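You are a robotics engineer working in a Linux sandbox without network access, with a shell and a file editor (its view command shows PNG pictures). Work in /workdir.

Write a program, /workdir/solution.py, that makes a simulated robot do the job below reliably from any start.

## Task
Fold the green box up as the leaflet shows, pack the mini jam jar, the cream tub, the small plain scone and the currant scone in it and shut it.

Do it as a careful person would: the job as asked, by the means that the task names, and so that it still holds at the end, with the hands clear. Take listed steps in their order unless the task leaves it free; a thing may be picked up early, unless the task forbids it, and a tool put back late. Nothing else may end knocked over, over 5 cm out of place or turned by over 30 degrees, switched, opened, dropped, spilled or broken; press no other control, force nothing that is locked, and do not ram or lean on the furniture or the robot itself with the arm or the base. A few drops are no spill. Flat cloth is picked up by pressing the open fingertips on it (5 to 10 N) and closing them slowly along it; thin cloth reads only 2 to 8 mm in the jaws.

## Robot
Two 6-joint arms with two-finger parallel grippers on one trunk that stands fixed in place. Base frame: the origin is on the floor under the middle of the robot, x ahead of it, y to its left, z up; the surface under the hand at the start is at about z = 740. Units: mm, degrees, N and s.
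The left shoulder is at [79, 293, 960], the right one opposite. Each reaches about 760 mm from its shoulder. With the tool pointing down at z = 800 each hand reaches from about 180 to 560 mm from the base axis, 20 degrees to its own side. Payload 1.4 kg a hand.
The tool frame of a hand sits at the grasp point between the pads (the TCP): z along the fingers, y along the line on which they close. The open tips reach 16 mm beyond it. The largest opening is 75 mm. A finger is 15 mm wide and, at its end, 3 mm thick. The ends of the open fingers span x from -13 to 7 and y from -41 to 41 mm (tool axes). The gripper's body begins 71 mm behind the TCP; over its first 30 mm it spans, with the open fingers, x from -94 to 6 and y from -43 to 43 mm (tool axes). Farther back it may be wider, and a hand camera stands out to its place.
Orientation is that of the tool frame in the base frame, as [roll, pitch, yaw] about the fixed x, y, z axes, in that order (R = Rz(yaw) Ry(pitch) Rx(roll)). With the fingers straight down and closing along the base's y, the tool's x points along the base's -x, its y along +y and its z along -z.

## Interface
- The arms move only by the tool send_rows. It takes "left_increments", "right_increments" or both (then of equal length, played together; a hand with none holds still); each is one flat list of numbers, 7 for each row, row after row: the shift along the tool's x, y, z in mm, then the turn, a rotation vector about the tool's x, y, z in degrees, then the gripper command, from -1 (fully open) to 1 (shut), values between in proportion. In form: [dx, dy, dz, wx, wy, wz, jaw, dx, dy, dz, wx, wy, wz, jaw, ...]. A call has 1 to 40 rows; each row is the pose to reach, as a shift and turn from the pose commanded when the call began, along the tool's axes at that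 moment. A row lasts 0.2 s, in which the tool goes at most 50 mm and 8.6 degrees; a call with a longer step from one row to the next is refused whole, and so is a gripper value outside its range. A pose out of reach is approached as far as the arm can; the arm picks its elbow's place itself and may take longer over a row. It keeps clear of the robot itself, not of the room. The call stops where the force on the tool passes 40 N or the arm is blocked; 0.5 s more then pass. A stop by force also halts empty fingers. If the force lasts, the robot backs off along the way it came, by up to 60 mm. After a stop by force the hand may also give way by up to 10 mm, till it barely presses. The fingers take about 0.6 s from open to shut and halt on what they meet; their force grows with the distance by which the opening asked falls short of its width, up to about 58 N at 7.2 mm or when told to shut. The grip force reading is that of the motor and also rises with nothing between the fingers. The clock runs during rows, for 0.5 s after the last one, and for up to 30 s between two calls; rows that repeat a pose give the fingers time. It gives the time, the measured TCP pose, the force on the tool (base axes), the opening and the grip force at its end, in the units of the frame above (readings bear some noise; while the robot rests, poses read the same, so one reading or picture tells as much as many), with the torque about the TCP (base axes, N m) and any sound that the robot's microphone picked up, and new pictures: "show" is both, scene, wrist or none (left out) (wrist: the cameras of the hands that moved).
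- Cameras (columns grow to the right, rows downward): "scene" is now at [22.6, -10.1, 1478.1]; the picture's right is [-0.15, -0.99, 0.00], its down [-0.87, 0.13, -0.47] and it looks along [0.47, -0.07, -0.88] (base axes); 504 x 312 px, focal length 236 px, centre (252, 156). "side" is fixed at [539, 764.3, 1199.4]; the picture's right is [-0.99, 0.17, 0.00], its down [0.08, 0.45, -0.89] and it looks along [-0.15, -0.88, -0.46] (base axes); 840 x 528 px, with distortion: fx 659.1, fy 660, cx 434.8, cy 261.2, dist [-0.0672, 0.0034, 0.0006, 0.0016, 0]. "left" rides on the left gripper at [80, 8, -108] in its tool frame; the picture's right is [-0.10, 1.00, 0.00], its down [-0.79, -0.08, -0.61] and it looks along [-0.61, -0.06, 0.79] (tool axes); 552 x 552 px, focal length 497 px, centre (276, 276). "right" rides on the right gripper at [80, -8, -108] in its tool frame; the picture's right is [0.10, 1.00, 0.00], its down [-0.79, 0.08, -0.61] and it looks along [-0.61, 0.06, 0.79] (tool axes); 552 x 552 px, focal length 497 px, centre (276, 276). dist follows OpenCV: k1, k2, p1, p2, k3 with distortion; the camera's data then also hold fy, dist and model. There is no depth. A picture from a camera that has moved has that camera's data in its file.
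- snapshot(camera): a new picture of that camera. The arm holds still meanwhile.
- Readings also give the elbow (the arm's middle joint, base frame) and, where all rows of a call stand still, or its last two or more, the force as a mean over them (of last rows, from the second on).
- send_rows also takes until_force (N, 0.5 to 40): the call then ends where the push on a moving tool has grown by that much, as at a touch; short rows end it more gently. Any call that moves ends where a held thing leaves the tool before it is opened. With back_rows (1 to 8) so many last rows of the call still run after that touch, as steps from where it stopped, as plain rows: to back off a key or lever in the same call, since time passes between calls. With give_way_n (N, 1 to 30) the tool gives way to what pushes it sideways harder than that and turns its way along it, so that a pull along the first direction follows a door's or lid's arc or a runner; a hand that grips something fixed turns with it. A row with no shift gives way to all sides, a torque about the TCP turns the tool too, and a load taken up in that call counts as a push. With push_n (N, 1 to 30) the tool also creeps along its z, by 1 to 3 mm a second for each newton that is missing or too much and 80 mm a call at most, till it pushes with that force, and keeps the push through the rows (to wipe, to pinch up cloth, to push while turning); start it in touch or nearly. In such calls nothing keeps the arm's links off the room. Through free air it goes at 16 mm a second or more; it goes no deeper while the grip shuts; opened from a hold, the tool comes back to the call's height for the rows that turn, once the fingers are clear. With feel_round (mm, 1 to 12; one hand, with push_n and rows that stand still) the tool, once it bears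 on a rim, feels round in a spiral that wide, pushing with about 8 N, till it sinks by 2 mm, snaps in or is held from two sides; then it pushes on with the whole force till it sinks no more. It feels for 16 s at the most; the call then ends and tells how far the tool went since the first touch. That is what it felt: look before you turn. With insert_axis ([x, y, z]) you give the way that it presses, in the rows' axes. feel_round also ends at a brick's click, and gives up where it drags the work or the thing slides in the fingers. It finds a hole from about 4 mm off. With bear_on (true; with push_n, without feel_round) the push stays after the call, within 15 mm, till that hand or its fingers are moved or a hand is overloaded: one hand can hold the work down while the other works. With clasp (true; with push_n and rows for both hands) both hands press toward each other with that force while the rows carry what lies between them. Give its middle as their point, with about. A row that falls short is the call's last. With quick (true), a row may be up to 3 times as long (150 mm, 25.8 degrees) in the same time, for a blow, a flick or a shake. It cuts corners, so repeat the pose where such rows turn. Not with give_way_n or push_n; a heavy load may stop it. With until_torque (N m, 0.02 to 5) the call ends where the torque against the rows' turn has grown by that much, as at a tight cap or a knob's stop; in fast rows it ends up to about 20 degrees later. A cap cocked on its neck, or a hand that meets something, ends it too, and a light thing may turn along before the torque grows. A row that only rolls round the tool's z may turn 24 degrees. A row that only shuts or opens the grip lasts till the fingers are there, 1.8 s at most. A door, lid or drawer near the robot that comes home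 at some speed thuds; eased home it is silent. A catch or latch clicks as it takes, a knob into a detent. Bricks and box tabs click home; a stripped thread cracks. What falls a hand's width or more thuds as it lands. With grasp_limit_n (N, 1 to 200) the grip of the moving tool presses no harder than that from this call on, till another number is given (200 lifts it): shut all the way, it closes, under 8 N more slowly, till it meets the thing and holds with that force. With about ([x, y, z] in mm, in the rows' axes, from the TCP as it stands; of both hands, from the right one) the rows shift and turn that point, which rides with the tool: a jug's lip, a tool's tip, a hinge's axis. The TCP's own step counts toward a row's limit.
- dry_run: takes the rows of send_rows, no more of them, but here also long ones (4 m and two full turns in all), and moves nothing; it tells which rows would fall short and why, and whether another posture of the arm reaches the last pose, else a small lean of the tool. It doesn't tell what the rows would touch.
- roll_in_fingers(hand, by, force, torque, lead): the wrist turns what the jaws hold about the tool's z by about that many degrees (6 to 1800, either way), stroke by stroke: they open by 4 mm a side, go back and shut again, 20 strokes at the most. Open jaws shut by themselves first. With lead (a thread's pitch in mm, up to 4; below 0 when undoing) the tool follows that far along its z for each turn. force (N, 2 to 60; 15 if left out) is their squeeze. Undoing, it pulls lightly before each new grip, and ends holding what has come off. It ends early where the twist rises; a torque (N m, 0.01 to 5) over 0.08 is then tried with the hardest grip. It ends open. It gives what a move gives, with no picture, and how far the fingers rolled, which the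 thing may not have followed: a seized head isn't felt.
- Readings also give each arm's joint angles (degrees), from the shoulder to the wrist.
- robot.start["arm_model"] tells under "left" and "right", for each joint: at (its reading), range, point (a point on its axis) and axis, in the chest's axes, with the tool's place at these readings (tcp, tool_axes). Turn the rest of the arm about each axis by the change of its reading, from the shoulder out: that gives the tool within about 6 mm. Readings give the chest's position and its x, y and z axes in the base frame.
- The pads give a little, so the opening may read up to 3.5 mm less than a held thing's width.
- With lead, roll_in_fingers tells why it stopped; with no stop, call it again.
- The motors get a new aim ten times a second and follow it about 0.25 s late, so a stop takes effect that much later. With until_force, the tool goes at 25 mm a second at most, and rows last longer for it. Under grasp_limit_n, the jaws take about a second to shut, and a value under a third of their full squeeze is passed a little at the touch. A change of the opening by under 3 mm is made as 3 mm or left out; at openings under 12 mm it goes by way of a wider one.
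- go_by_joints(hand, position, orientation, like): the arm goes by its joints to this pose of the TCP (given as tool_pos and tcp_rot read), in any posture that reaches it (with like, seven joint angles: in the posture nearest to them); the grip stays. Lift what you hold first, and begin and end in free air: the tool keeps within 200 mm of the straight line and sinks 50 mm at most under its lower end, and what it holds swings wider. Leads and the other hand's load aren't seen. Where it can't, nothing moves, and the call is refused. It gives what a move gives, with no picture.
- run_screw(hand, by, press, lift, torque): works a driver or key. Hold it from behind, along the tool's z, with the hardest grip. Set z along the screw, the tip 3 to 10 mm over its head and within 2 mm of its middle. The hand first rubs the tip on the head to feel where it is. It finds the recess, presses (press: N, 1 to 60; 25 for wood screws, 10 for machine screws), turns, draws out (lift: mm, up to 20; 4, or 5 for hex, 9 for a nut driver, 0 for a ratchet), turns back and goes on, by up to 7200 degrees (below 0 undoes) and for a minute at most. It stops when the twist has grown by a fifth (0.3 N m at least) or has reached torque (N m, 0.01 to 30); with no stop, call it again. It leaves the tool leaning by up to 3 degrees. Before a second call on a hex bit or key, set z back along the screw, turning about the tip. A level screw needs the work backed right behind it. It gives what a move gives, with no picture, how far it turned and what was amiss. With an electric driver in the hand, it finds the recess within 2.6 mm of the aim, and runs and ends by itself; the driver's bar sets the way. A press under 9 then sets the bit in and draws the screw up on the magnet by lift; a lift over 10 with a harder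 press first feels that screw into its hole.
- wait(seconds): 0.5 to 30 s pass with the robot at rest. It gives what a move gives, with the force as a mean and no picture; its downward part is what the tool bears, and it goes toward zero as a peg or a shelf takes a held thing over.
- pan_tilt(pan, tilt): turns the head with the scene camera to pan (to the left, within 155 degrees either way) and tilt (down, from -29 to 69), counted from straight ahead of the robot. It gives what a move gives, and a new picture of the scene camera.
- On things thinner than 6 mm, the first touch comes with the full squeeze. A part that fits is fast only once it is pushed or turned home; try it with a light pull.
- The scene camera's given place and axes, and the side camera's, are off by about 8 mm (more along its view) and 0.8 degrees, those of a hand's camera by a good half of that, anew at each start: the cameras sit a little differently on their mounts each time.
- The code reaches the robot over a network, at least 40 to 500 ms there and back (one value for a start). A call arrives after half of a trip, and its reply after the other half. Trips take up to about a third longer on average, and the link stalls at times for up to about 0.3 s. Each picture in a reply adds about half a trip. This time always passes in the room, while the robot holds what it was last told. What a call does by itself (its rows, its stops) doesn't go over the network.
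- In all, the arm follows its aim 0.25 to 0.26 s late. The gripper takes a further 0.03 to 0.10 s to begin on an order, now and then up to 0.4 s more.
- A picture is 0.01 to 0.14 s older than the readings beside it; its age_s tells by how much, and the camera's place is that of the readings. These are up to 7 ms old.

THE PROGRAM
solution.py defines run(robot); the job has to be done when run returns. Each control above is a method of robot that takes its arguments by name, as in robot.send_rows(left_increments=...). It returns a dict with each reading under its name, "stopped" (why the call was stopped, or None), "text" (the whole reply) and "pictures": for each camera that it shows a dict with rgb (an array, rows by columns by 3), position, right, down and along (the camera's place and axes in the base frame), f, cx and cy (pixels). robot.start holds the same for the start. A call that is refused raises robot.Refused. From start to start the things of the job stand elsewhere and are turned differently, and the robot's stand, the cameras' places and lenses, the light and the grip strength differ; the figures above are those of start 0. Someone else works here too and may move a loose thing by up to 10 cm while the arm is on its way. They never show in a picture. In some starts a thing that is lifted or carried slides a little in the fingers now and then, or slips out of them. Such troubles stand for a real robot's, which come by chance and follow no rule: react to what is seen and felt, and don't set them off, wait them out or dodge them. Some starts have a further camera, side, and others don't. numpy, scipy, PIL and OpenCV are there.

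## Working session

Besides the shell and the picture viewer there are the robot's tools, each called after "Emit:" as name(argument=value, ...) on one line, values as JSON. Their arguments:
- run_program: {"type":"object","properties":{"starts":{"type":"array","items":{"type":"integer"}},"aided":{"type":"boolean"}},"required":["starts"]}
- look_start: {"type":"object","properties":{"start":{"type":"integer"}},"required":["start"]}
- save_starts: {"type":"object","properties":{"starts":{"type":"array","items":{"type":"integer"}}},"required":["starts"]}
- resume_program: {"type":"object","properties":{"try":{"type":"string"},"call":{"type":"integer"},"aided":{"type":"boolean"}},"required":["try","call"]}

Start 0 reads:
clock: 0.0
left_tool_pos: [358.8, 171.1, 954.4]
left_tcp_rot: [180.0, 1.2, 179.9]
left_force: [0.8, 0.3, 0.8]
left_moment: [0.02, 0.03, 0.02]
left_finger_gap: 75.1
left_grasp_force: 0.0
left_joint angles: [20.8, 19.8, 0.0, 86.8, 72.2, 90.4, 20.7]
left_elbow: [162.0, 261.0, 1208.2]
right_tool_pos: [350.4, -180.8, 951.5]
right_tcp_rot: [179.4, 0.2, -179.8]
right_force: [0.8, -0.3, 0.4]
right_moment: [0.03, -0.01, -0.01]
right_finger_gap: 75.1
right_grasp_force: 0.1
right_joint angles: [19.4, 18.1, 0.0, 90.0, 71.5, 89.5, 19.2]
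right_elbow: [156.1, -265.9, 1210.8]
chest position: [-0.1, 0.0, 960.0]
chest axes: [[1.0, 0.0, 0.0], [0.0, 1.0, 0.0], [0.0, 0.0, 1.0]]
head pan, tilt: [-8.4, 61.9]
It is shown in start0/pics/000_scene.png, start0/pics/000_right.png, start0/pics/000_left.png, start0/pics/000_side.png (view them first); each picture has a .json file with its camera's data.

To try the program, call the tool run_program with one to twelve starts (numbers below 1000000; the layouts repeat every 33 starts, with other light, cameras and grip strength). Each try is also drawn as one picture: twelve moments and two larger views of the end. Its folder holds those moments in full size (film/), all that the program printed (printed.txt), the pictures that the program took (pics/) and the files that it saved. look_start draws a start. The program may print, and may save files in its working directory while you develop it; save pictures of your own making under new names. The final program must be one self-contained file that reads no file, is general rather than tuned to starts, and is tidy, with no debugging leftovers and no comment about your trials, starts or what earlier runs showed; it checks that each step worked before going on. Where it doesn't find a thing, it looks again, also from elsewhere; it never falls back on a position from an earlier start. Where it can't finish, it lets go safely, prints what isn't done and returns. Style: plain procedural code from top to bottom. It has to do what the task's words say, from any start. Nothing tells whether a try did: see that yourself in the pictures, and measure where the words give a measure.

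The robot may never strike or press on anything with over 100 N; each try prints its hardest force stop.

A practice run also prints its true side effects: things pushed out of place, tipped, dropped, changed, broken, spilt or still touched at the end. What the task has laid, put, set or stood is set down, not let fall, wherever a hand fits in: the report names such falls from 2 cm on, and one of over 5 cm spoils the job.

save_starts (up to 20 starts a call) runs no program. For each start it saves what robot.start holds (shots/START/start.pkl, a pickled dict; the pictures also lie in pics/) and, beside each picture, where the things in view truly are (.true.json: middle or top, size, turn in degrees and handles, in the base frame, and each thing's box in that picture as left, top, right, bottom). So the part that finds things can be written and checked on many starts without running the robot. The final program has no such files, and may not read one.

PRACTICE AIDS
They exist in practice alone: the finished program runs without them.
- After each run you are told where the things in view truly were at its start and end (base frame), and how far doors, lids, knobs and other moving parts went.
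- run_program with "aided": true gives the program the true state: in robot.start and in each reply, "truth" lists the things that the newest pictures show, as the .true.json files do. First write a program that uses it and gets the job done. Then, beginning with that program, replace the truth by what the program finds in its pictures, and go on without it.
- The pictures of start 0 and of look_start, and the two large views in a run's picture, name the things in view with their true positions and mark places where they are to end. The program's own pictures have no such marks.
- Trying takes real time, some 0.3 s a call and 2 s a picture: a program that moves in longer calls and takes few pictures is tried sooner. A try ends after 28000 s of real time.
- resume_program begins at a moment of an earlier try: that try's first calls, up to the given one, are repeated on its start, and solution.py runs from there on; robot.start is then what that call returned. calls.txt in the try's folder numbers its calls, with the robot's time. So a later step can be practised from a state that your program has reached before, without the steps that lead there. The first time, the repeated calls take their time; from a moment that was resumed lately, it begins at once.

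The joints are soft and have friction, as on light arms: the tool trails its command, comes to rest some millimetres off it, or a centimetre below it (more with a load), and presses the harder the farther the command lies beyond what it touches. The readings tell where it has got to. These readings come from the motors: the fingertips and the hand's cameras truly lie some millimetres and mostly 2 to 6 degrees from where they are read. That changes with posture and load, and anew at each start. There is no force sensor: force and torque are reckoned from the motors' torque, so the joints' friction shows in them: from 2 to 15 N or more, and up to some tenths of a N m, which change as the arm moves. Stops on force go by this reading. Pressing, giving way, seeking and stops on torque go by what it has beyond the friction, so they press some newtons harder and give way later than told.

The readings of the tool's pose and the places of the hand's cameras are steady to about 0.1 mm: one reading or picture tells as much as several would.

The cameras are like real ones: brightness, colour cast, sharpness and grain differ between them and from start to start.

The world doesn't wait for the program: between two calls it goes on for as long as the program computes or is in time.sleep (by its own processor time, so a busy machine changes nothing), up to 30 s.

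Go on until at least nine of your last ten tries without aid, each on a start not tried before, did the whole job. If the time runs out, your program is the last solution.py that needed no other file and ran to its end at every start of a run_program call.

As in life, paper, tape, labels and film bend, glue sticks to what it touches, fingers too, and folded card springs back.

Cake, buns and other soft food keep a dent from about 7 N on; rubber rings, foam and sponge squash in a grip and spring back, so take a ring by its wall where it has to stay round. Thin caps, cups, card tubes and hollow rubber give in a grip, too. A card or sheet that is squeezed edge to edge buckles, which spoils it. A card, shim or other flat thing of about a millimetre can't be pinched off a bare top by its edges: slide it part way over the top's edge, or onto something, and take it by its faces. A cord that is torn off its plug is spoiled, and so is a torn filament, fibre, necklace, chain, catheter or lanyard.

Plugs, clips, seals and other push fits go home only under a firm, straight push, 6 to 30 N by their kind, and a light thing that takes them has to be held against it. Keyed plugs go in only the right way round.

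```bash
cd /workdir; ls -laR . | head -60; nproc; free -g; python3 -V
```

```text
.:
total 16
drwxr-xr-x  4 agent agent 4096 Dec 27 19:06 .
drwxr-xr-x 22 root  root  4096 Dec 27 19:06 ..
drwxr-xr-x  2 agent agent 4096 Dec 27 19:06 pics
drwxr-xr-x  3 agent agent 4096 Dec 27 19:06 start0

./pics:
total 8
drwxr-xr-x 2 agent agent 4096 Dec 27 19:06 .
drwxr-xr-x 4 agent agent 4096 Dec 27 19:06 ..

./start0:
total 12
drwxr-xr-x 3 agent agent 4096 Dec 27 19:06 .
drwxr-xr-x 4 agent agent 4096 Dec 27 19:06 ..
drwxr-xr-x 2 agent agent 4096 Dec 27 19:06 pics

./start0/pics:
total 1464
drwxr-xr-x 2 agent agent   4096 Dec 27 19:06 .
drwxr-xr-x 3 agent agent   4096 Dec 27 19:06 ..
-rw-r--r-- 1 agent agent    194 Jan  1  1970 000_left.json
-rw-r--r-- 1 agent agent 338286 Jan  1  1970 000_left.png
-rw-r--r-- 1 agent agent    196 Jan  1  1970 000_right.json
-rw-r--r-- 1 agent agent 357183 Jan  1  1970 000_right.png
-rw-r--r-- 1 agent agent    196 Jan  1  1970 000_scene.json
-rw-r--r-- 1 agent agent 234144 Jan  1  1970 000_scene.png
-rw-r--r-- 1 agent agent    274 Jan  1  1970 000_side.json
-rw-r--r-- 1 agent agent 535642 Jan  1  1970 000_side.png
2
               total        used        free      shared  buff/cache   available
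Mem:               3           0           3           0           0           3
Swap:              0           0           0
Python 3.13.15
```

View /workdir/start0/pics/000_scene.png

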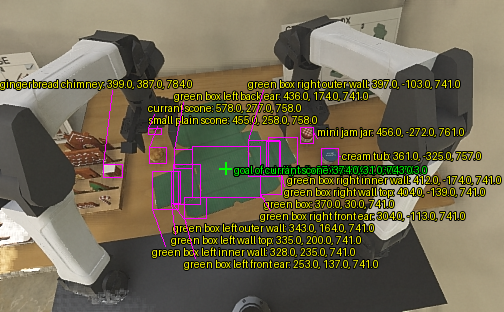

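View /workdir/start0/pics/000_side.png

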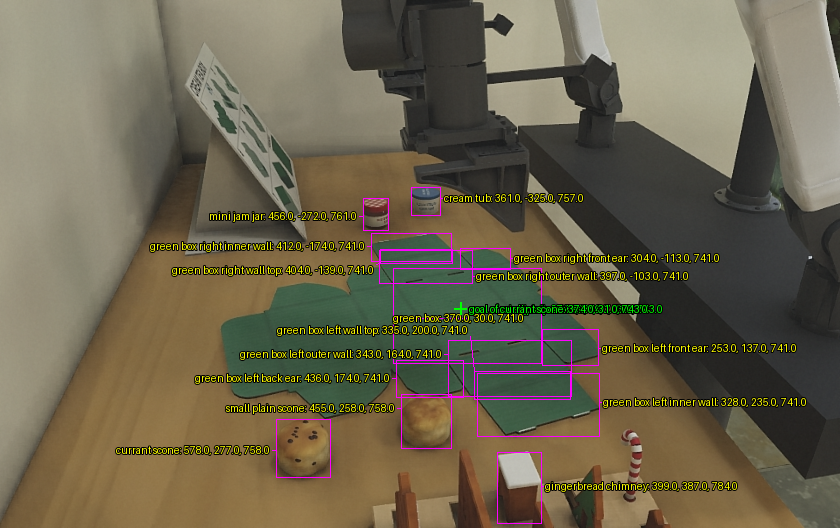

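View /workdir/start0/pics/000_left.png

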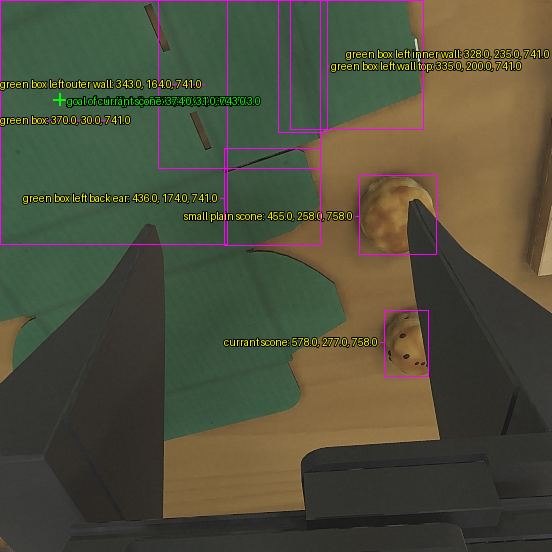

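View /workdir/start0/pics/000_right.png

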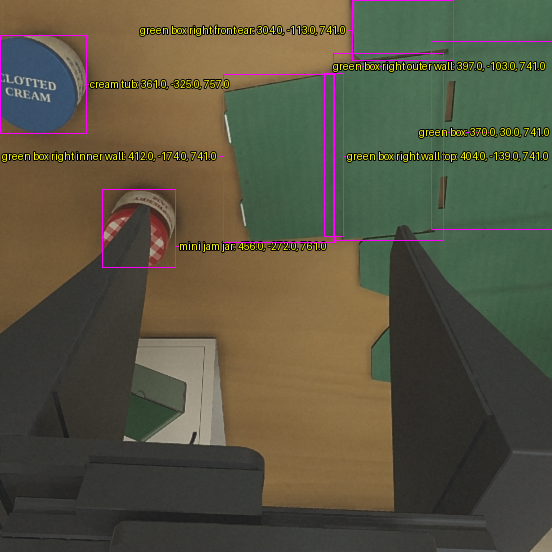

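Emit:
save_starts(starts=[0,1,2,3,4,5,6,7,8,9,10,11,12,13,14,15,16,17,18,19])

```text
shots/0: start.pkl, pics/000_scene.true.json, pics/000_right.true.json, pics/000_left.true.json, pics/000_side.true.json
shots/1: start.pkl, pics/000_scene.true.json, pics/000_right.true.json, pics/000_left.true.json, pics/000_side.true.json
shots/2: start.pkl, pics/000_scene.true.json, pics/000_right.true.json, pics/000_left.true.json, pics/000_side.true.json
shots/3: start.pkl, pics/000_scene.true.json, pics/000_right.true.json, pics/000_left.true.json, pics/000_side.true.json
shots/4: start.pkl, pics/000_scene.true.json, pics/000_right.true.json, pics/000_left.true.json, pics/000_side.true.json
shots/5: start.pkl, pics/000_scene.true.json, pics/000_right.true.json, pics/000_left.true.json, pics/000_side.true.json
shots/6: start.pkl, pics/000_scene.true.json, pics/000_right.true.json, pics/000_left.true.json, pics/000_side.true.json
shots/7: start.pkl, pics/000_scene.true.json, pics/000_right.true.json, pics/000_left.true.json, pics/000_side.true.json
shots/8: start.pkl, pics/000_scene.true.json, pics/000_right.true.json, pics/000_left.true.json, pics/000_side.true.json
shots/9: start.pkl, pics/000_scene.true.json, pics/000_right.true.json, pics/000_left.true.json, pics/000_side.true.json
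shots/10: start.pkl, pics/000_scene.true.json, pics/000_right.true.json, pics/000_left.true.json, pics/000_side.true.json
shots/11: start.pkl, pics/000_scene.true.json, pics/000_right.true.json, pics/000_left.true.json, pics/000_side.true.json
shots/12: start.pkl, pics/000_scene.true.json, pics/000_right.true.json, pics/000_left.true.json, pics/000_side.true.json
shots/13: start.pkl, pics/000_scene.true.json, pics/000_right.true.json, pics/000_left.true.json, pics/000_side.true.json
shots/14: start.pkl, pics/000_scene.true.json, pics/000_right.true.json, pics/000_left.true.json, pics/000_side.true.json
shots/15: start.pkl, pics/000_scene.true.json, pics/000_right.true.json, pics/000_left.true.json, pics/000_side.true.json
shots/16: start.pkl, pics/000_scene.true.json, pics/000_right.true.json, pics/000_left.true.json, pics/000_side.true.json
shots/17: start.pkl, pics/000_scene.true.json, pics/000_right.true.json, pics/000_left.true.json, pics/000_side.true.json
shots/18: start.pkl, pics/000_scene.true.json, pics/000_right.true.json, pics/000_left.true.json, pics/000_side.true.json
shots/19: start.pkl, pics/000_scene.true.json, pics/000_right.true.json, pics/000_left.true.json, pics/000_side.true.json
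```

```bash
cd /workdir; cat start0/pics/*.json; python3 -c "import numpy, scipy, cv2, PIL; print(numpy.__version__, scipy.__version__, cv2.__version__)"; pip list 2>/dev/null
```

```text
{"position": [276.4, 178.5, 1060.6], "right": [0.0994, 0.995, 0.002], "down": [0.7739, -0.0786, 0.6284], "along": [0.6254, -0.0609, -0.778], "f": 496.6, "cx": 276.0, "cy": 276.0, "age_s": 0.036}{"position": [270.5, -190.2, 1058.6], "right": [-0.1008, 0.9949, 0.0105], "down": [0.7845, 0.073, 0.6158], "along": [0.6119, 0.0703, -0.7878], "f": 496.6, "cx": 276.0, "cy": 276.0, "age_s": 0.049}{"position": [22.6, -10.1, 1478.1], "right": [-0.1455, -0.9894, 0.0], "down": [-0.8729, 0.1284, -0.4708], "along": [0.4657, -0.0685, -0.8823], "f": 236.5, "cx": 252.0, "cy": 156.0, "age_s": 0.029}{"position": [539.0, 764.3, 1199.4], "right": [-0.9851, 0.1718, 0.0], "down": [0.0785, 0.4498, -0.8897], "along": [-0.1529, -0.8765, -0.4565], "f": 659.1, "cx": 434.8, "cy": 261.2, "fy": 660.0, "dist": [-0.0672, 0.0034, 0.0006, 0.0016, 0], "model": "radial", "age_s": 0.032}2.3.5 1.16.1 4.12.0
```

```bash
cd /workdir; ls shots/0 shots/0/pics; python3 - <<'E'
import pickle, json
s=pickle.load(open('shots/0/start.pkl','rb'))
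for k,v in s.items():
    if k=='pictures':
        for c,p in v.items(): print(c,{a:(b.shape if hasattr(b,'shape') else b) for a,b in p.items()})
    else: print(k, repr(v)[:2500])
E
cat shots/0/pics/000_scene.true.json
```

```text
shots/0:
pics
start.pkl

shots/0/pics:
000_left.json
000_left.png
000_left.true.json
000_right.json
000_right.png
000_right.true.json
000_scene.json
000_scene.png
000_scene.true.json
000_side.json
000_side.png
000_side.true.json
stopped None
text 'clock: 0.0\nleft_tool_pos: [358.8, 171.1, 954.4]\nleft_tcp_rot: [180.0, 1.2, 179.9]\nleft_force: [0.8, 0.3, 0.8]\nleft_moment: [0.02, 0.03, 0.02]\nleft_finger_gap: 75.1\nleft_grasp_force: 0.0\nleft_joint angles: [20.8, 19.8, 0.0, 86.8, 72.2, 90.4, 20.7]\nleft_elbow: [162.0, 261.0, 1208.2]\nright_tool_pos: [350.4, -180.8, 951.5]\nright_tcp_rot: [179.4, 0.2, -179.8]\nright_force: [0.8, -0.3, 0.4]\nright_moment: [0.03, -0.01, -0.01]\nright_finger_gap: 75.1\nright_grasp_force: 0.1\nright_joint angles: [19.4, 18.1, 0.0, 90.0, 71.5, 89.5, 19.2]\nright_elbow: [156.1, -265.9, 1210.8]\nchest position: [-0.1, 0.0, 960.0]\nchest axes: [[1.0, 0.0, 0.0], [0.0, 1.0, 0.0], [0.0, 0.0, 1.0]]\nhead pan, tilt: [-8.4, 61.9]'
clock 0.0
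left_tool_pos [358.8, 171.1, 954.4]
left_tcp_rot [180.0, 1.2, 179.9]
left_force [0.8, 0.3, 0.8]
left_moment [0.02, 0.03, 0.02]
left_finger_gap 75.1
left_grasp_force 0.0
left_joint angles [20.8, 19.8, 0.0, 86.8, 72.2, 90.4, 20.7]
left_elbow [162.0, 261.0, 1208.2]
right_tool_pos [350.4, -180.8, 951.5]
right_tcp_rot [179.4, 0.2, -179.8]
right_force [0.8, -0.3, 0.4]
right_moment [0.03, -0.01, -0.01]
right_finger_gap 75.1
right_grasp_force 0.1
right_joint angles [19.4, 18.1, 0.0, 90.0, 71.5, 89.5, 19.2]
right_elbow [156.1, -265.9, 1210.8]
chest position [-0.1, 0.0, 960.0]
chest axes [[1.0, 0.0, 0.0], [0.0, 1.0, 0.0], [0.0, 0.0, 1.0]]
head pan, tilt [-8.4, 61.9]
scene {'position': (3,), 'right': (3,), 'down': (3,), 'along': (3,), 'f': 236.5, 'cx': 252.0, 'cy': 156.0, 'age_s': 0.029, 'rgb': (312, 504, 3)}
right {'position': (3,), 'right': (3,), 'down': (3,), 'along': (3,), 'f': 496.6, 'cx': 276.0, 'cy': 276.0, 'age_s': 0.049, 'rgb': (552, 552, 3)}
left {'position': (3,), 'right': (3,), 'down': (3,), 'along': (3,), 'f': 496.6, 'cx': 276.0, 'cy': 276.0, 'age_s': 0.036, 'rgb': (552, 552, 3)}
side {'position': (3,), 'right': (3,), 'down': (3,), 'along': (3,), 'f': 659.1, 'cx': 434.8, 'cy': 261.2, 'fy': 660.0, 'dist': (5,), 'model': 'radial', 'age_s': 0.032, 'rgb': (528, 840, 3)}
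arm_model {'left': {'at': [20.84, 19.82, 0.0, 86.84, 72.21, 90.45, 20.71], 'range': [[-148.0, 173.0], [-88.0, 118.0], [0.0, 0.0], [2.0, 175.0], [-88.0, 88.0], [2.0, 178.0], [-118.0, 118.0]], 'point': [[60.0, 300.0, -40.9], [78.7, 292.9, 0.0], [78.7, 292.9, 0.0], [162.3, 261.0, 248.4], [397.8, 171.4, 235.6], [436.0, 156.8, 162.4], [399.9, 170.9, 126.3]], 'axis': [[0.0, 0.0, -1.0], [0.3558, 0.9345, 0.0], [0.0, 0.0, 0.0], [0.3558, 0.9345, 0.0], [0.3558, 0.9345, 0.0], [0.9344, -0.3558, 0.0196], [-0.0211, -0.0003, 0.9998]], 'slides': [False, False, False, False, False, False, False], 'tcp': [358.7, 171.0, -5.6], 'tool_axes': [[-0.9998, 0.0022, -0.0211], [0.0022, 1.0, 0.0004], [0.0211, 0.0003, -0.9998]]}, 'right': {'at': [19.37, 18.06, 0.0, 90.03, 71.48, 89.49, 19.21], 'range': [[-148.0, 173.0], [-88.0, 118.0], [0.0, 0.0], [2.0, 175.0], [-88.0, 88.0], [2.0, 178.0], [-118.0, 118.0]], 'point': [[60.0, -300.0, -40.9], [78.9, -293.3, 0.0], [78.9, -293.3, 0.0], [156.1, -266.2, 251.0], [393.4, -182.8, 231.9], [431.1, -169.5, 158.2], [394.0, -182.2, 122.6]], 'axis': [[0.0, 0.0, 1.0], [-0.3317, 0.9434, 0.0], [0.0, 0.0, 0.0], [-0.3317, 0.9434, 0.0], [-0.3317, 0.9434, 0.0], [-0.9433, -0.3317, -0.0074], [0.004, 0.0108, -0.9999]], 'slides': [False, False, False, False, False, False, False], 'tcp': [350.5, -180.9, -8.5], 'tool_axes': [[-1.0, -0.003, -0.0041], [-0.003, 0.9999, 0.0108], [0.004, 0.0108, -0.9999]]}}
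{"time_s": 0.0, "things": [{"name": "green box", "centre": [370.0, 30.0, 741.0], "size": [206.0, 123.0, 3.0], "yaw": -78.0, "tilt": 0, "foot_top_z": [740.0, 743.0], "box": [192, 146, 260, 197]}, {"name": "mini jam jar", "centre": [456.0, -272.0, 761.0], "size": [43.0, 43.0, 42.0], "yaw": -39.0, "tilt": 0, "foot_top_z": [740.0, 782.0], "box": [300, 127, 313, 143]}, {"name": "green box inside", "top": [374.0, 31.0, 743.0], "size": [162.0, 96.0], "yaw": -78.0}, {"name": "cream tub", "centre": [361.0, -325.0, 757.0], "size": [52.0, 52.0, 35.0], "yaw": 85.0, "tilt": 0, "foot_top_z": [740.0, 775.0], "box": [321, 148, 338, 165]}, {"name": "small plain scone", "centre": [455.0, 258.0, 758.0], "size": [49.0, 49.0, 36.0], "yaw": 121.0, "tilt": 0, "foot_top_z": [740.0, 776.0], "box": [149, 147, 166, 163]}, {"name": "currant scone", "centre": [578.0, 277.0, 758.0], "size": [49.0, 49.0, 36.0], "yaw": 146.0, "tilt": 0, "foot_top_z": [740.0, 776.0], "box": [148, 128, 161, 134]}, {"name": "green box left outer wall", "centre": [343.0, 164.0, 741.0], "moves": "turns", "axis": [0.98, 0.2, 0.0], "pivot": [349.0, 132.0, 741.0], "now": 0.0, "shut_open": [90.0, 0.0], "box": [173, 164, 200, 204]}, {"name": "green box left wall top", "centre": [335.0, 200.0, 741.0], "moves": "turns", "axis": [0.98, 0.2, 0.0], "pivot": [336.0, 196.0, 741.0], "now": 0.0, "shut_open": [90.0, 0.0], "box": [171, 171, 180, 203]}, {"name": "green box right inner wall", "centre": [412.0, -174.0, 741.0], "handles": [[417.0, -198.0, 741.0]], "moves": "turns", "axis": [-0.98, -0.2, 0.0], "pivot": [405.0, -142.0, 741.0], "now": 0.0, "shut_open": [90.0, 0.0], "box": [268, 137, 297, 169]}, {"name": "green box right wall top", "centre": [404.0, -139.0, 741.0], "moves": "turns", "axis": [-0.98, -0.2, 0.0], "pivot": [404.0, -136.0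, 741.0], "now": 0.0, "shut_open": [90.0, 0.0], "box": [266, 141, 280, 169]}, {"name": "green box left inner wall", "centre": [328.0, 235.0, 741.0], "handles": [[323.0, 259.0, 741.0]], "moves": "turns", "axis": [0.98, 0.2, 0.0], "pivot": [335.0, 203.0, 741.0], "now": 0.0, "shut_open": [90.0, 0.0], "box": [152, 171, 178, 209]}, {"name": "green box left back ear", "centre": [436.0, 174.0, 741.0], "handles": [[427.0, 195.0, 741.0]], "moves": "turns", "axis": [0.98, 0.2, 0.0], "pivot": [443.0, 147.0, 741.0], "now": 0.0, "shut_open": [90.0, 0.0], "box": [174, 149, 192, 168]}, {"name": "green box right front ear", "centre": [304.0, -113.0, 741.0], "handles": [[312.0, -134.0, 741.0]], "moves": "turns", "axis": [-0.98, -0.2, 0.0], "pivot": [297.0, -87.0, 741.0], "now": -0.0, "shut_open": [90.0, 0.0], "box": [260, 172, 281, 194]}, {"name": "green box right outer wall", "centre": [397.0, -103.0, 741.0], "moves": "turns", "axis": [-0.98, -0.2, 0.0], "pivot": [391.0, -71.0, 741.0], "now": 0.0, "shut_open": [90.0, 0.0], "box": [248, 140, 279, 176]}, {"name": "green box left front ear", "centre": [253.0, 137.0, 741.0], "handles": [[253.0, 159.0, 741.0]], "moves": "turns", "axis": [0.98, 0.2, 0.0], "pivot": [257.0, 109.0, 741.0], "now": -0.0, "shut_open": [90.0, 0.0], "box": [184, 197, 206, 218]}, {"name": "gingerbread chimney", "centre": [399.0, 387.0, 784.0], "size": [36.0, 28.0, 45.0], "yaw": -90.0, "tilt": 0, "foot_top_z": [762.0, 807.0], "box": [103, 164, 122, 177]}]}
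```

```bash
cd /workdir; mkdir -p tools view; cat > tools/mont.py <<'E'
import sys, cv2, numpy as np
def mont(ims, cols, scale=1.0, labels=None):
    h=max(i.shape[0] for i in ims); w=max(i.shape[1] for i in ims)
    rows=(len(ims)+cols-1)//cols
    W,H=int(w*scale),int(h*scale)
    out=np.zeros((rows*H,cols*W,3),np.uint8)
    for k,i in enumerate(ims):
        j=cv2.resize(i,(int(i.shape[1]*scale),int(i.shape[0]*scale)),interpolation=cv2.INTER_AREA if scale<1 else cv2.INTER_CUBIC)
        if labels: cv2.putText(j,str(labels[k]),(4,16),cv2.FONT_HERSHEY_SIMPLEX,0.5,(0,255,255),1)
        r,c=divmod(k,cols); out[r*H:r*H+j.shape[0],c*W:c*W+j.shape[1]]=j
    return out
if __name__=='__main__':
    out,cols,scale=sys.argv[1],int(sys.argv[2]),float(sys.argv[3])
    fs=sys.argv[4:]
    cv2.imwrite(out,mont([cv2.imread(f) for f in fs],cols,scale,[f.split('/')[-1][:-4] if not f.startswith('shots') else f.split('/')[1] for f in fs]))
E
python3 tools/mont.py view/a.png 3 1.0 shots/{0,1,2,3,4,5,6,7,8,9,10,11}/pics/000_scene.png
python3 - <<'E'
import json,glob
names={}
for s in range(20):
    T={}
    for f in glob.glob(f'/workdir/shots/{s}/pics/*.true.json'):
        for t in json.load(open(f))['things']: T[t['name']]=t
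    b=T['green box']
    print(s,'box',b['centre'][:3],b['size'],b['yaw'],'in',T.get('green box inside',{}).get('size'),'|',*[f"{n[:8]}{T[n]['centre'][:2]}{T[n]['size'][1:]}" for n in T if not n.startswith('green')])
    for n in T: names[n]=names.get(n,0)+1
print(names)
E
```

```text
0 box [370.0, 30.0, 741.0] [206.0, 123.0, 3.0] -78.0 in [162.0, 96.0] | mini jam[456.0, -272.0][43.0, 42.0] cream tu[361.0, -325.0][52.0, 35.0] small pl[455.0, 258.0][49.0, 36.0] currant [578.0, 277.0][49.0, 36.0] gingerbr[399.0, 387.0][28.0, 45.0]
1 box [499.0, 203.0, 742.0] [206.0, 123.0, 3.0] 135.0 in [162.0, 96.0] | mini jam[411.0, -196.0][43.0, 42.0] cream tu[520.0, -319.0][52.0, 35.0] small pl[421.0, 407.0][49.0, 36.0] currant [651.0, 391.0][49.0, 36.0]
2 box [388.0, -44.0, 742.0] [206.0, 123.0, 3.0] -90.0 in [162.0, 96.0] | mini jam[568.0, -282.0][43.0, 42.0] cream tu[515.0, -431.0][52.0, 35.0] small pl[658.0, 192.0][49.0, 36.0] currant [363.0, 282.0][49.0, 36.0]
3 box [367.0, 187.0, 741.0] [206.0, 123.0, 3.0] -85.0 in [162.0, 96.0] | mini jam[506.0, -106.0][43.0, 42.0] cream tu[505.0, -225.0][52.0, 35.0] small pl[498.0, 451.0][49.0, 36.0] currant [601.0, 431.0][49.0, 36.0] striped [349.0, 534.0][8.0, 76.0] gingerbr[349.0, 618.0][7.0, 45.0] pointed [399.0, 572.0][7.0, 86.0] red door[349.0, 701.0][7.0, 58.0] flat-top[399.0, 668.0][7.0, 75.0] gingerbr[449.0, 537.0][28.0, 45.0] gingerbr[449.0, 651.0][7.0, 73.0] slotted [449.0, 620.0][240.0, 22.0] gingerbr[499.0, 620.0][7.0, 100.0]
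4 box [445.0, 59.0, 741.0] [206.0, 123.0, 3.0] -79.0 in [162.0, 96.0] | mini jam[374.0, -241.0][43.0, 42.0] cream tu[462.0, -248.0][52.0, 35.0] small pl[606.0, 343.0][49.0, 36.0] currant [445.0, 377.0][49.0, 36.0] striped [349.0, 534.0][8.0, 76.0] gingerbr[349.0, 618.0][7.0, 45.0] pointed [399.0, 572.0][7.0, 86.0] gingerbr[449.0, 537.0][28.0, 45.0] flat-top[399.0, 668.0][7.0, 75.0] red door[349.0, 701.0][7.0, 58.0] gingerbr[449.0, 651.0][7.0, 73.0] slotted [449.0, 620.0][240.0, 22.0]
5 box [424.0, -45.0, 741.0] [206.0, 123.0, 3.0] -93.0 in [162.0, 96.0] | mini jam[596.0, -234.0][43.0, 42.0] cream tu[608.0, -349.0][52.0, 35.0] small pl[475.0, 287.0][49.0, 36.0] currant [633.0, 294.0][49.0, 36.0] striped [399.0, 384.0][8.0, 76.0] gingerbr[399.0, 468.0][7.0, 45.0] red door[399.0, 551.0][7.0, 58.0] pointed [449.0, 422.0][7.0, 86.0] flat-top[449.0, 518.0][7.0, 75.0] gingerbr[499.0, 501.0][7.0, 73.0] gingerbr[499.0, 387.0][28.0, 45.0] slotted [499.0, 470.0][240.0, 22.0] gingerbr[549.0, 470.0][7.0, 100.0]
6 box [392.0, 68.0, 741.0] [206.0, 123.0, 3.0] -65.0 in [162.0, 96.0] | mini jam[389.0, -235.0][43.0, 42.0] cream tu[402.0, -354.0][52.0, 35.0] small pl[439.0, 351.0][49.0, 36.0] currant [547.0, 378.0][49.0, 36.0]
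7 box [416.0, 97.0, 741.0] [206.0, 123.0, 3.0] -112.0 in [162.0, 96.0] | mini jam[472.0, -298.0][43.0, 42.0] cream tu[471.0, -214.0][52.0, 35.0] small pl[753.0, 254.0][49.0, 36.0] currant [519.0, 331.0][49.0, 36.0] striped [399.0, 434.0][8.0, 76.0]
8 box [389.0, 12.0, 741.0] [206.0, 123.0, 3.0] -64.0 in [162.0, 96.0] | mini jam[333.0, -405.0][43.0, 42.0] cream tu[532.0, -333.0][52.0, 35.0] small pl[568.0, 296.0][49.0, 36.0] currant [421.0, 262.0][49.0, 36.0] striped [349.0, 434.0][8.0, 76.0] gingerbr[349.0, 518.0][7.0, 45.0] pointed [399.0, 472.0][7.0, 86.0] gingerbr[449.0, 437.0][28.0, 45.0] flat-top[399.0, 568.0][7.0, 75.0]
9 box [369.0, 68.0, 741.0] [206.0, 123.0, 3.0] -87.0 in [162.0, 96.0] | mini jam[497.0, -440.0][43.0, 42.0] cream tu[461.0, -287.0][52.0, 35.0] small pl[526.0, 155.0][49.0, 36.0] currant [483.0, 289.0][49.0, 36.0]
10 box [408.0, 127.0, 741.0] [206.0, 123.0, 3.0] -57.0 in [162.0, 96.0] | mini jam[449.0, -279.0][43.0, 42.0] cream tu[483.0, -362.0][52.0, 35.0] small pl[550.0, 396.0][49.0, 36.0] currant [409.0, 374.0][49.0, 36.0] striped [399.0, 484.0][8.0, 76.0] gingerbr[399.0, 568.0][7.0, 45.0] pointed [449.0, 522.0][7.0, 86.0] red door[399.0, 651.0][7.0, 58.0] flat-top[449.0, 618.0][7.0, 75.0]
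11 box [327.0, -141.0, 742.0] [206.0, 123.0, 3.0] -129.0 in [162.0, 96.0] | mini jam[515.0, -304.0][43.0, 42.0] cream tu[368.0, -336.0][52.0, 35.0] small pl[402.0, 213.0][49.0, 36.0] currant [385.0, 293.0][49.0, 36.0]
12 box [367.0, -13.0, 741.0] [206.0, 123.0, 3.0] -82.0 in [162.0, 96.0] | mini jam[324.0, -343.0][43.0, 42.0] cream tu[479.0, -371.0][52.0, 35.0] small pl[545.0, 155.0][49.0, 36.0] currant [440.0, 213.0][49.0, 36.0]
13 box [320.0, -7.0, 741.0] [206.0, 123.0, 3.0] -108.0 in [162.0, 96.0] | mini jam[527.0, -205.0][43.0, 42.0] cream tu[434.0, -286.0][52.0, 35.0] small pl[387.0, 321.0][49.0, 36.0] currant [572.0, 281.0][49.0, 36.0] gingerbr[399.0, 437.0][28.0, 45.0] striped [299.0, 434.0][8.0, 76.0]
14 box [405.0, -33.0, 741.0] [206.0, 123.0, 3.0] -87.0 in [162.0, 96.0] | mini jam[544.0, -250.0][43.0, 42.0] cream tu[544.0, -432.0][52.0, 35.0] small pl[523.0, 219.0][49.0, 36.0] currant [344.0, 275.0][49.0, 36.0] striped [349.0, 384.0][8.0, 76.0]
15 box [419.0, -14.0, 741.0] [206.0, 123.0, 3.0] -95.0 in [162.0, 96.0] | mini jam[561.0, -213.0][43.0, 42.0] cream tu[494.0, -301.0][52.0, 35.0] small pl[524.0, 263.0][49.0, 36.0] currant [493.0, 391.0][49.0, 36.0]
16 box [431.0, -56.0, 741.0] [206.0, 123.0, 3.0] -89.0 in [162.0, 96.0] | mini jam[523.0, -423.0][43.0, 42.0] cream tu[597.0, -367.0][52.0, 35.0] small pl[640.0, 125.0][49.0, 36.0] currant [596.0, 238.0][49.0, 36.0] red door[399.0, 501.0][7.0, 58.0] gingerbr[399.0, 418.0][7.0, 45.0] flat-top[449.0, 468.0][7.0, 75.0] striped [399.0, 334.0][8.0, 76.0] pointed [449.0, 372.0][7.0, 86.0] gingerbr[499.0, 451.0][7.0, 73.0] slotted [499.0, 420.0][240.0, 22.0] gingerbr[549.0, 420.0][7.0, 100.0] gingerbr[499.0, 337.0][28.0, 45.0] doorway [599.0, 420.0][7.0, 134.0]
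17 box [363.0, 78.0, 741.0] [206.0, 123.0, 3.0] -107.0 in [162.0, 96.0] | mini jam[515.0, -260.0][43.0, 42.0] cream tu[320.0, -291.0][52.0, 35.0] small pl[488.0, 379.0][49.0, 36.0] currant [559.0, 293.0][49.0, 36.0]
18 box [407.0, 86.0, 741.0] [206.0, 123.0, 3.0] -67.0 in [162.0, 96.0] | mini jam[585.0, -174.0][43.0, 42.0] cream tu[542.0, -253.0][52.0, 35.0] small pl[693.0, 331.0][49.0, 36.0] currant [427.0, 429.0][49.0, 36.0]
19 box [438.0, 12.0, 742.0] [206.0, 123.0, 3.0] -52.0 in [162.0, 96.0] | mini jam[612.0, -181.0][43.0, 42.0] cream tu[644.0, -316.0][52.0, 35.0] small pl[704.0, 350.0][49.0, 36.0] currant [605.0, 318.0][49.0, 36.0] striped [449.0, 484.0][8.0, 76.0] gingerbr[449.0, 568.0][7.0, 45.0] pointed [499.0, 522.0][7.0, 86.0] red door[449.0, 651.0][7.0, 58.0] flat-top[499.0, 618.0][7.0, 75.0] gingerbr[549.0, 487.0][28.0, 45.0] gingerbr[549.0, 601.0][7.0, 73.0] slotted [549.0, 570.0][240.0, 22.0] gingerbr[599.0, 570.0][7.0, 100.0]
{'green box': 20, 'mini jam jar': 20, 'green box inside': 20, 'cream tub': 20, 'small plain scone': 20, 'currant scone': 20, 'green box left outer wall': 12, 'green box left wall top': 12, 'green box right inner wall': 12, 'green box right wall top': 10, 'green box left inner wall': 14, 'green box left back ear': 9, 'green box right front ear': 15, 'green box right outer wall': 12, 'green box left front ear': 12, 'gingerbread chimney': 8, 'green box right back ear': 4, 'green box right lid wing': 2, 'green box tuck flap': 1, 'green box left lid wing': 3, 'green box back wall': 6, 'green box lid': 2, 'green box front wall': 14, 'striped candy cane': 10, 'gingerbread fence': 7, 'pointed fir biscuit': 7, 'red door biscuit': 6, 'flat-topped fir biscuit': 7, 'gingerbread side wall': 5, 'slotted biscuit stand': 5, 'gingerbread roof panel':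 4, 'doorway gable': 1}
```

View /workdir/view/a.png

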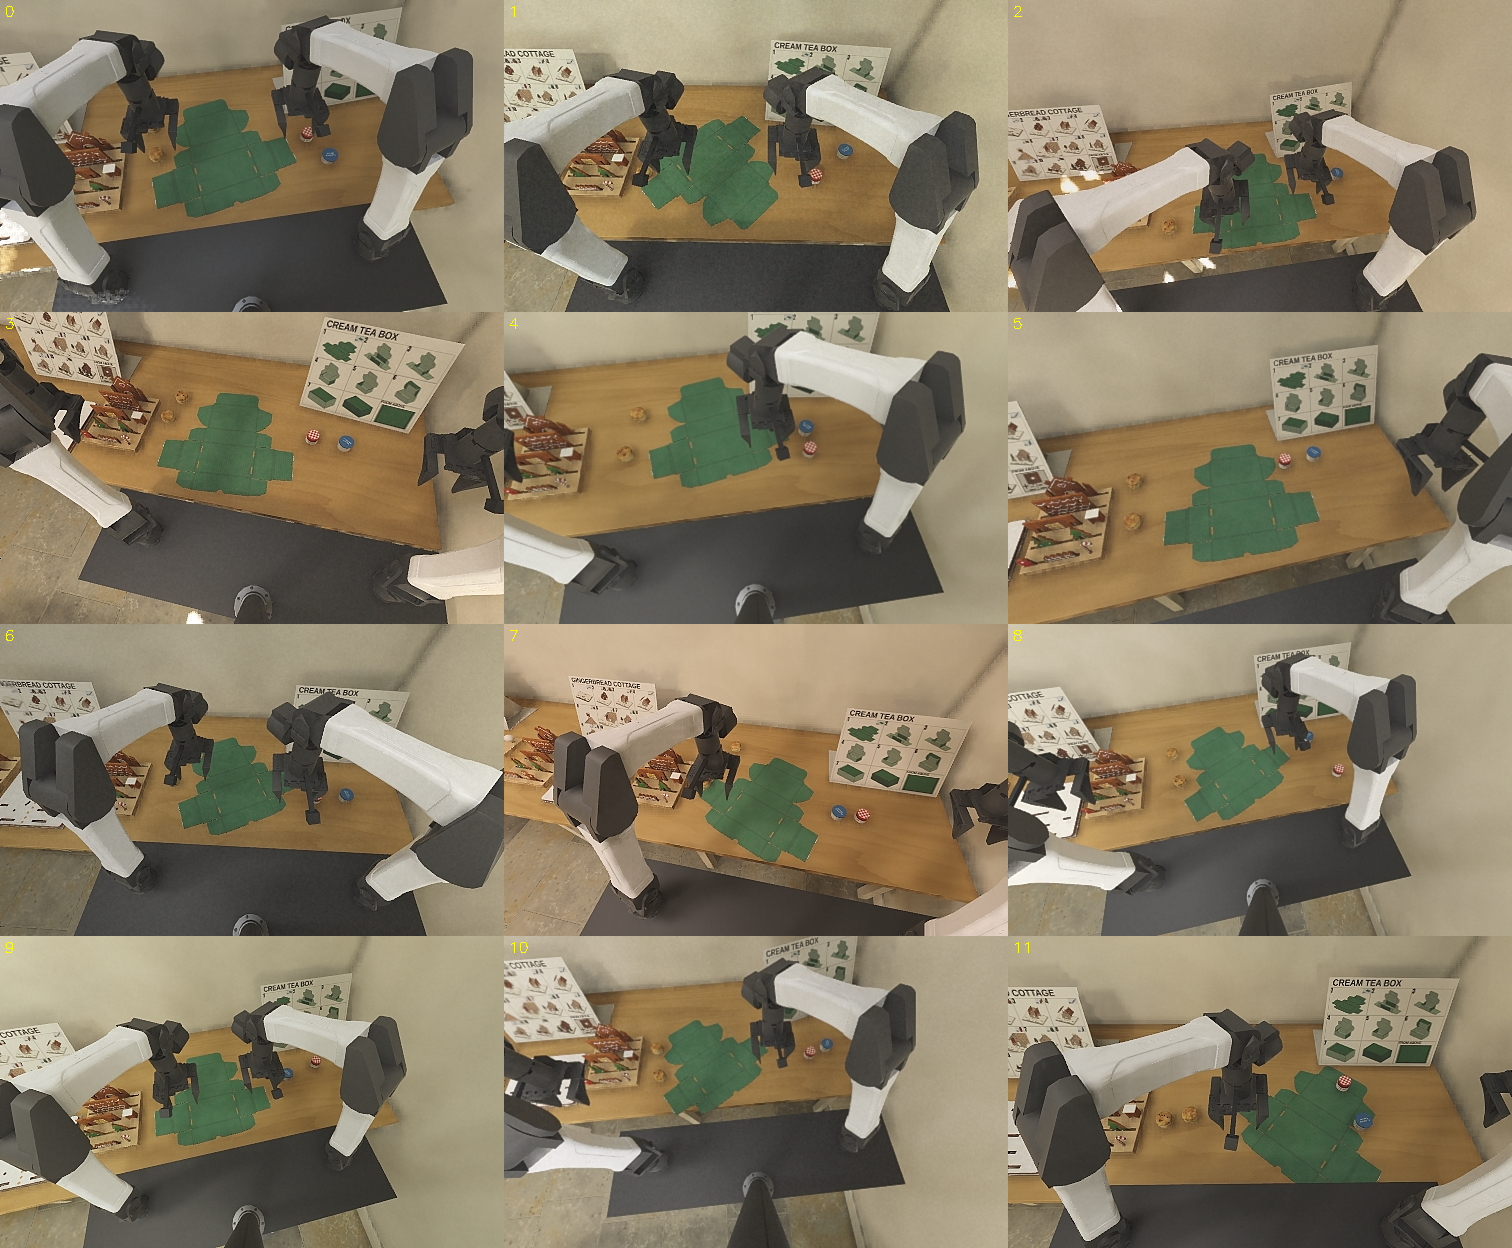

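Emit:
save_starts(starts=[20,21,22,23,24,25,26,27,28,29,30,31,32,34,44])

```text
shots/20: start.pkl, pics/000_scene.true.json, pics/000_right.true.json, pics/000_left.true.json, pics/000_side.true.json
shots/21: start.pkl, pics/000_scene.true.json, pics/000_right.true.json, pics/000_left.true.json, pics/000_side.true.json
shots/22: start.pkl, pics/000_scene.true.json, pics/000_right.true.json, pics/000_left.true.json, pics/000_side.true.json
shots/23: start.pkl, pics/000_scene.true.json, pics/000_right.true.json, pics/000_left.true.json, pics/000_side.true.json
shots/24: start.pkl, pics/000_scene.true.json, pics/000_right.true.json, pics/000_left.true.json, pics/000_side.true.json
shots/25: start.pkl, pics/000_scene.true.json, pics/000_right.true.json, pics/000_left.true.json, pics/000_side.true.json
shots/26: start.pkl, pics/000_scene.true.json, pics/000_right.true.json, pics/000_left.true.json, pics/000_side.true.json
shots/27: start.pkl, pics/000_scene.true.json, pics/000_right.true.json, pics/000_left.true.json, pics/000_side.true.json
shots/28: start.pkl, pics/000_scene.true.json, pics/000_right.true.json, pics/000_left.true.json, pics/000_side.true.json
shots/29: start.pkl, pics/000_scene.true.json, pics/000_right.true.json, pics/000_left.true.json, pics/000_side.true.json
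shots/30: start.pkl, pics/000_scene.true.json, pics/000_right.true.json, pics/000_left.true.json, pics/000_side.true.json
shots/31: start.pkl, pics/000_scene.true.json, pics/000_right.true.json, pics/000_left.true.json, pics/000_side.true.json
shots/32: start.pkl, pics/000_scene.true.json, pics/000_right.true.json, pics/000_left.true.json, pics/000_side.true.json
shots/34: start.pkl, pics/000_scene.true.json, pics/000_right.true.json, pics/000_left.true.json, pics/000_side.true.json
shots/44: start.pkl, pics/000_scene.true.json, pics/000_right.true.json, pics/000_left.true.json, pics/000_side.true.json
```

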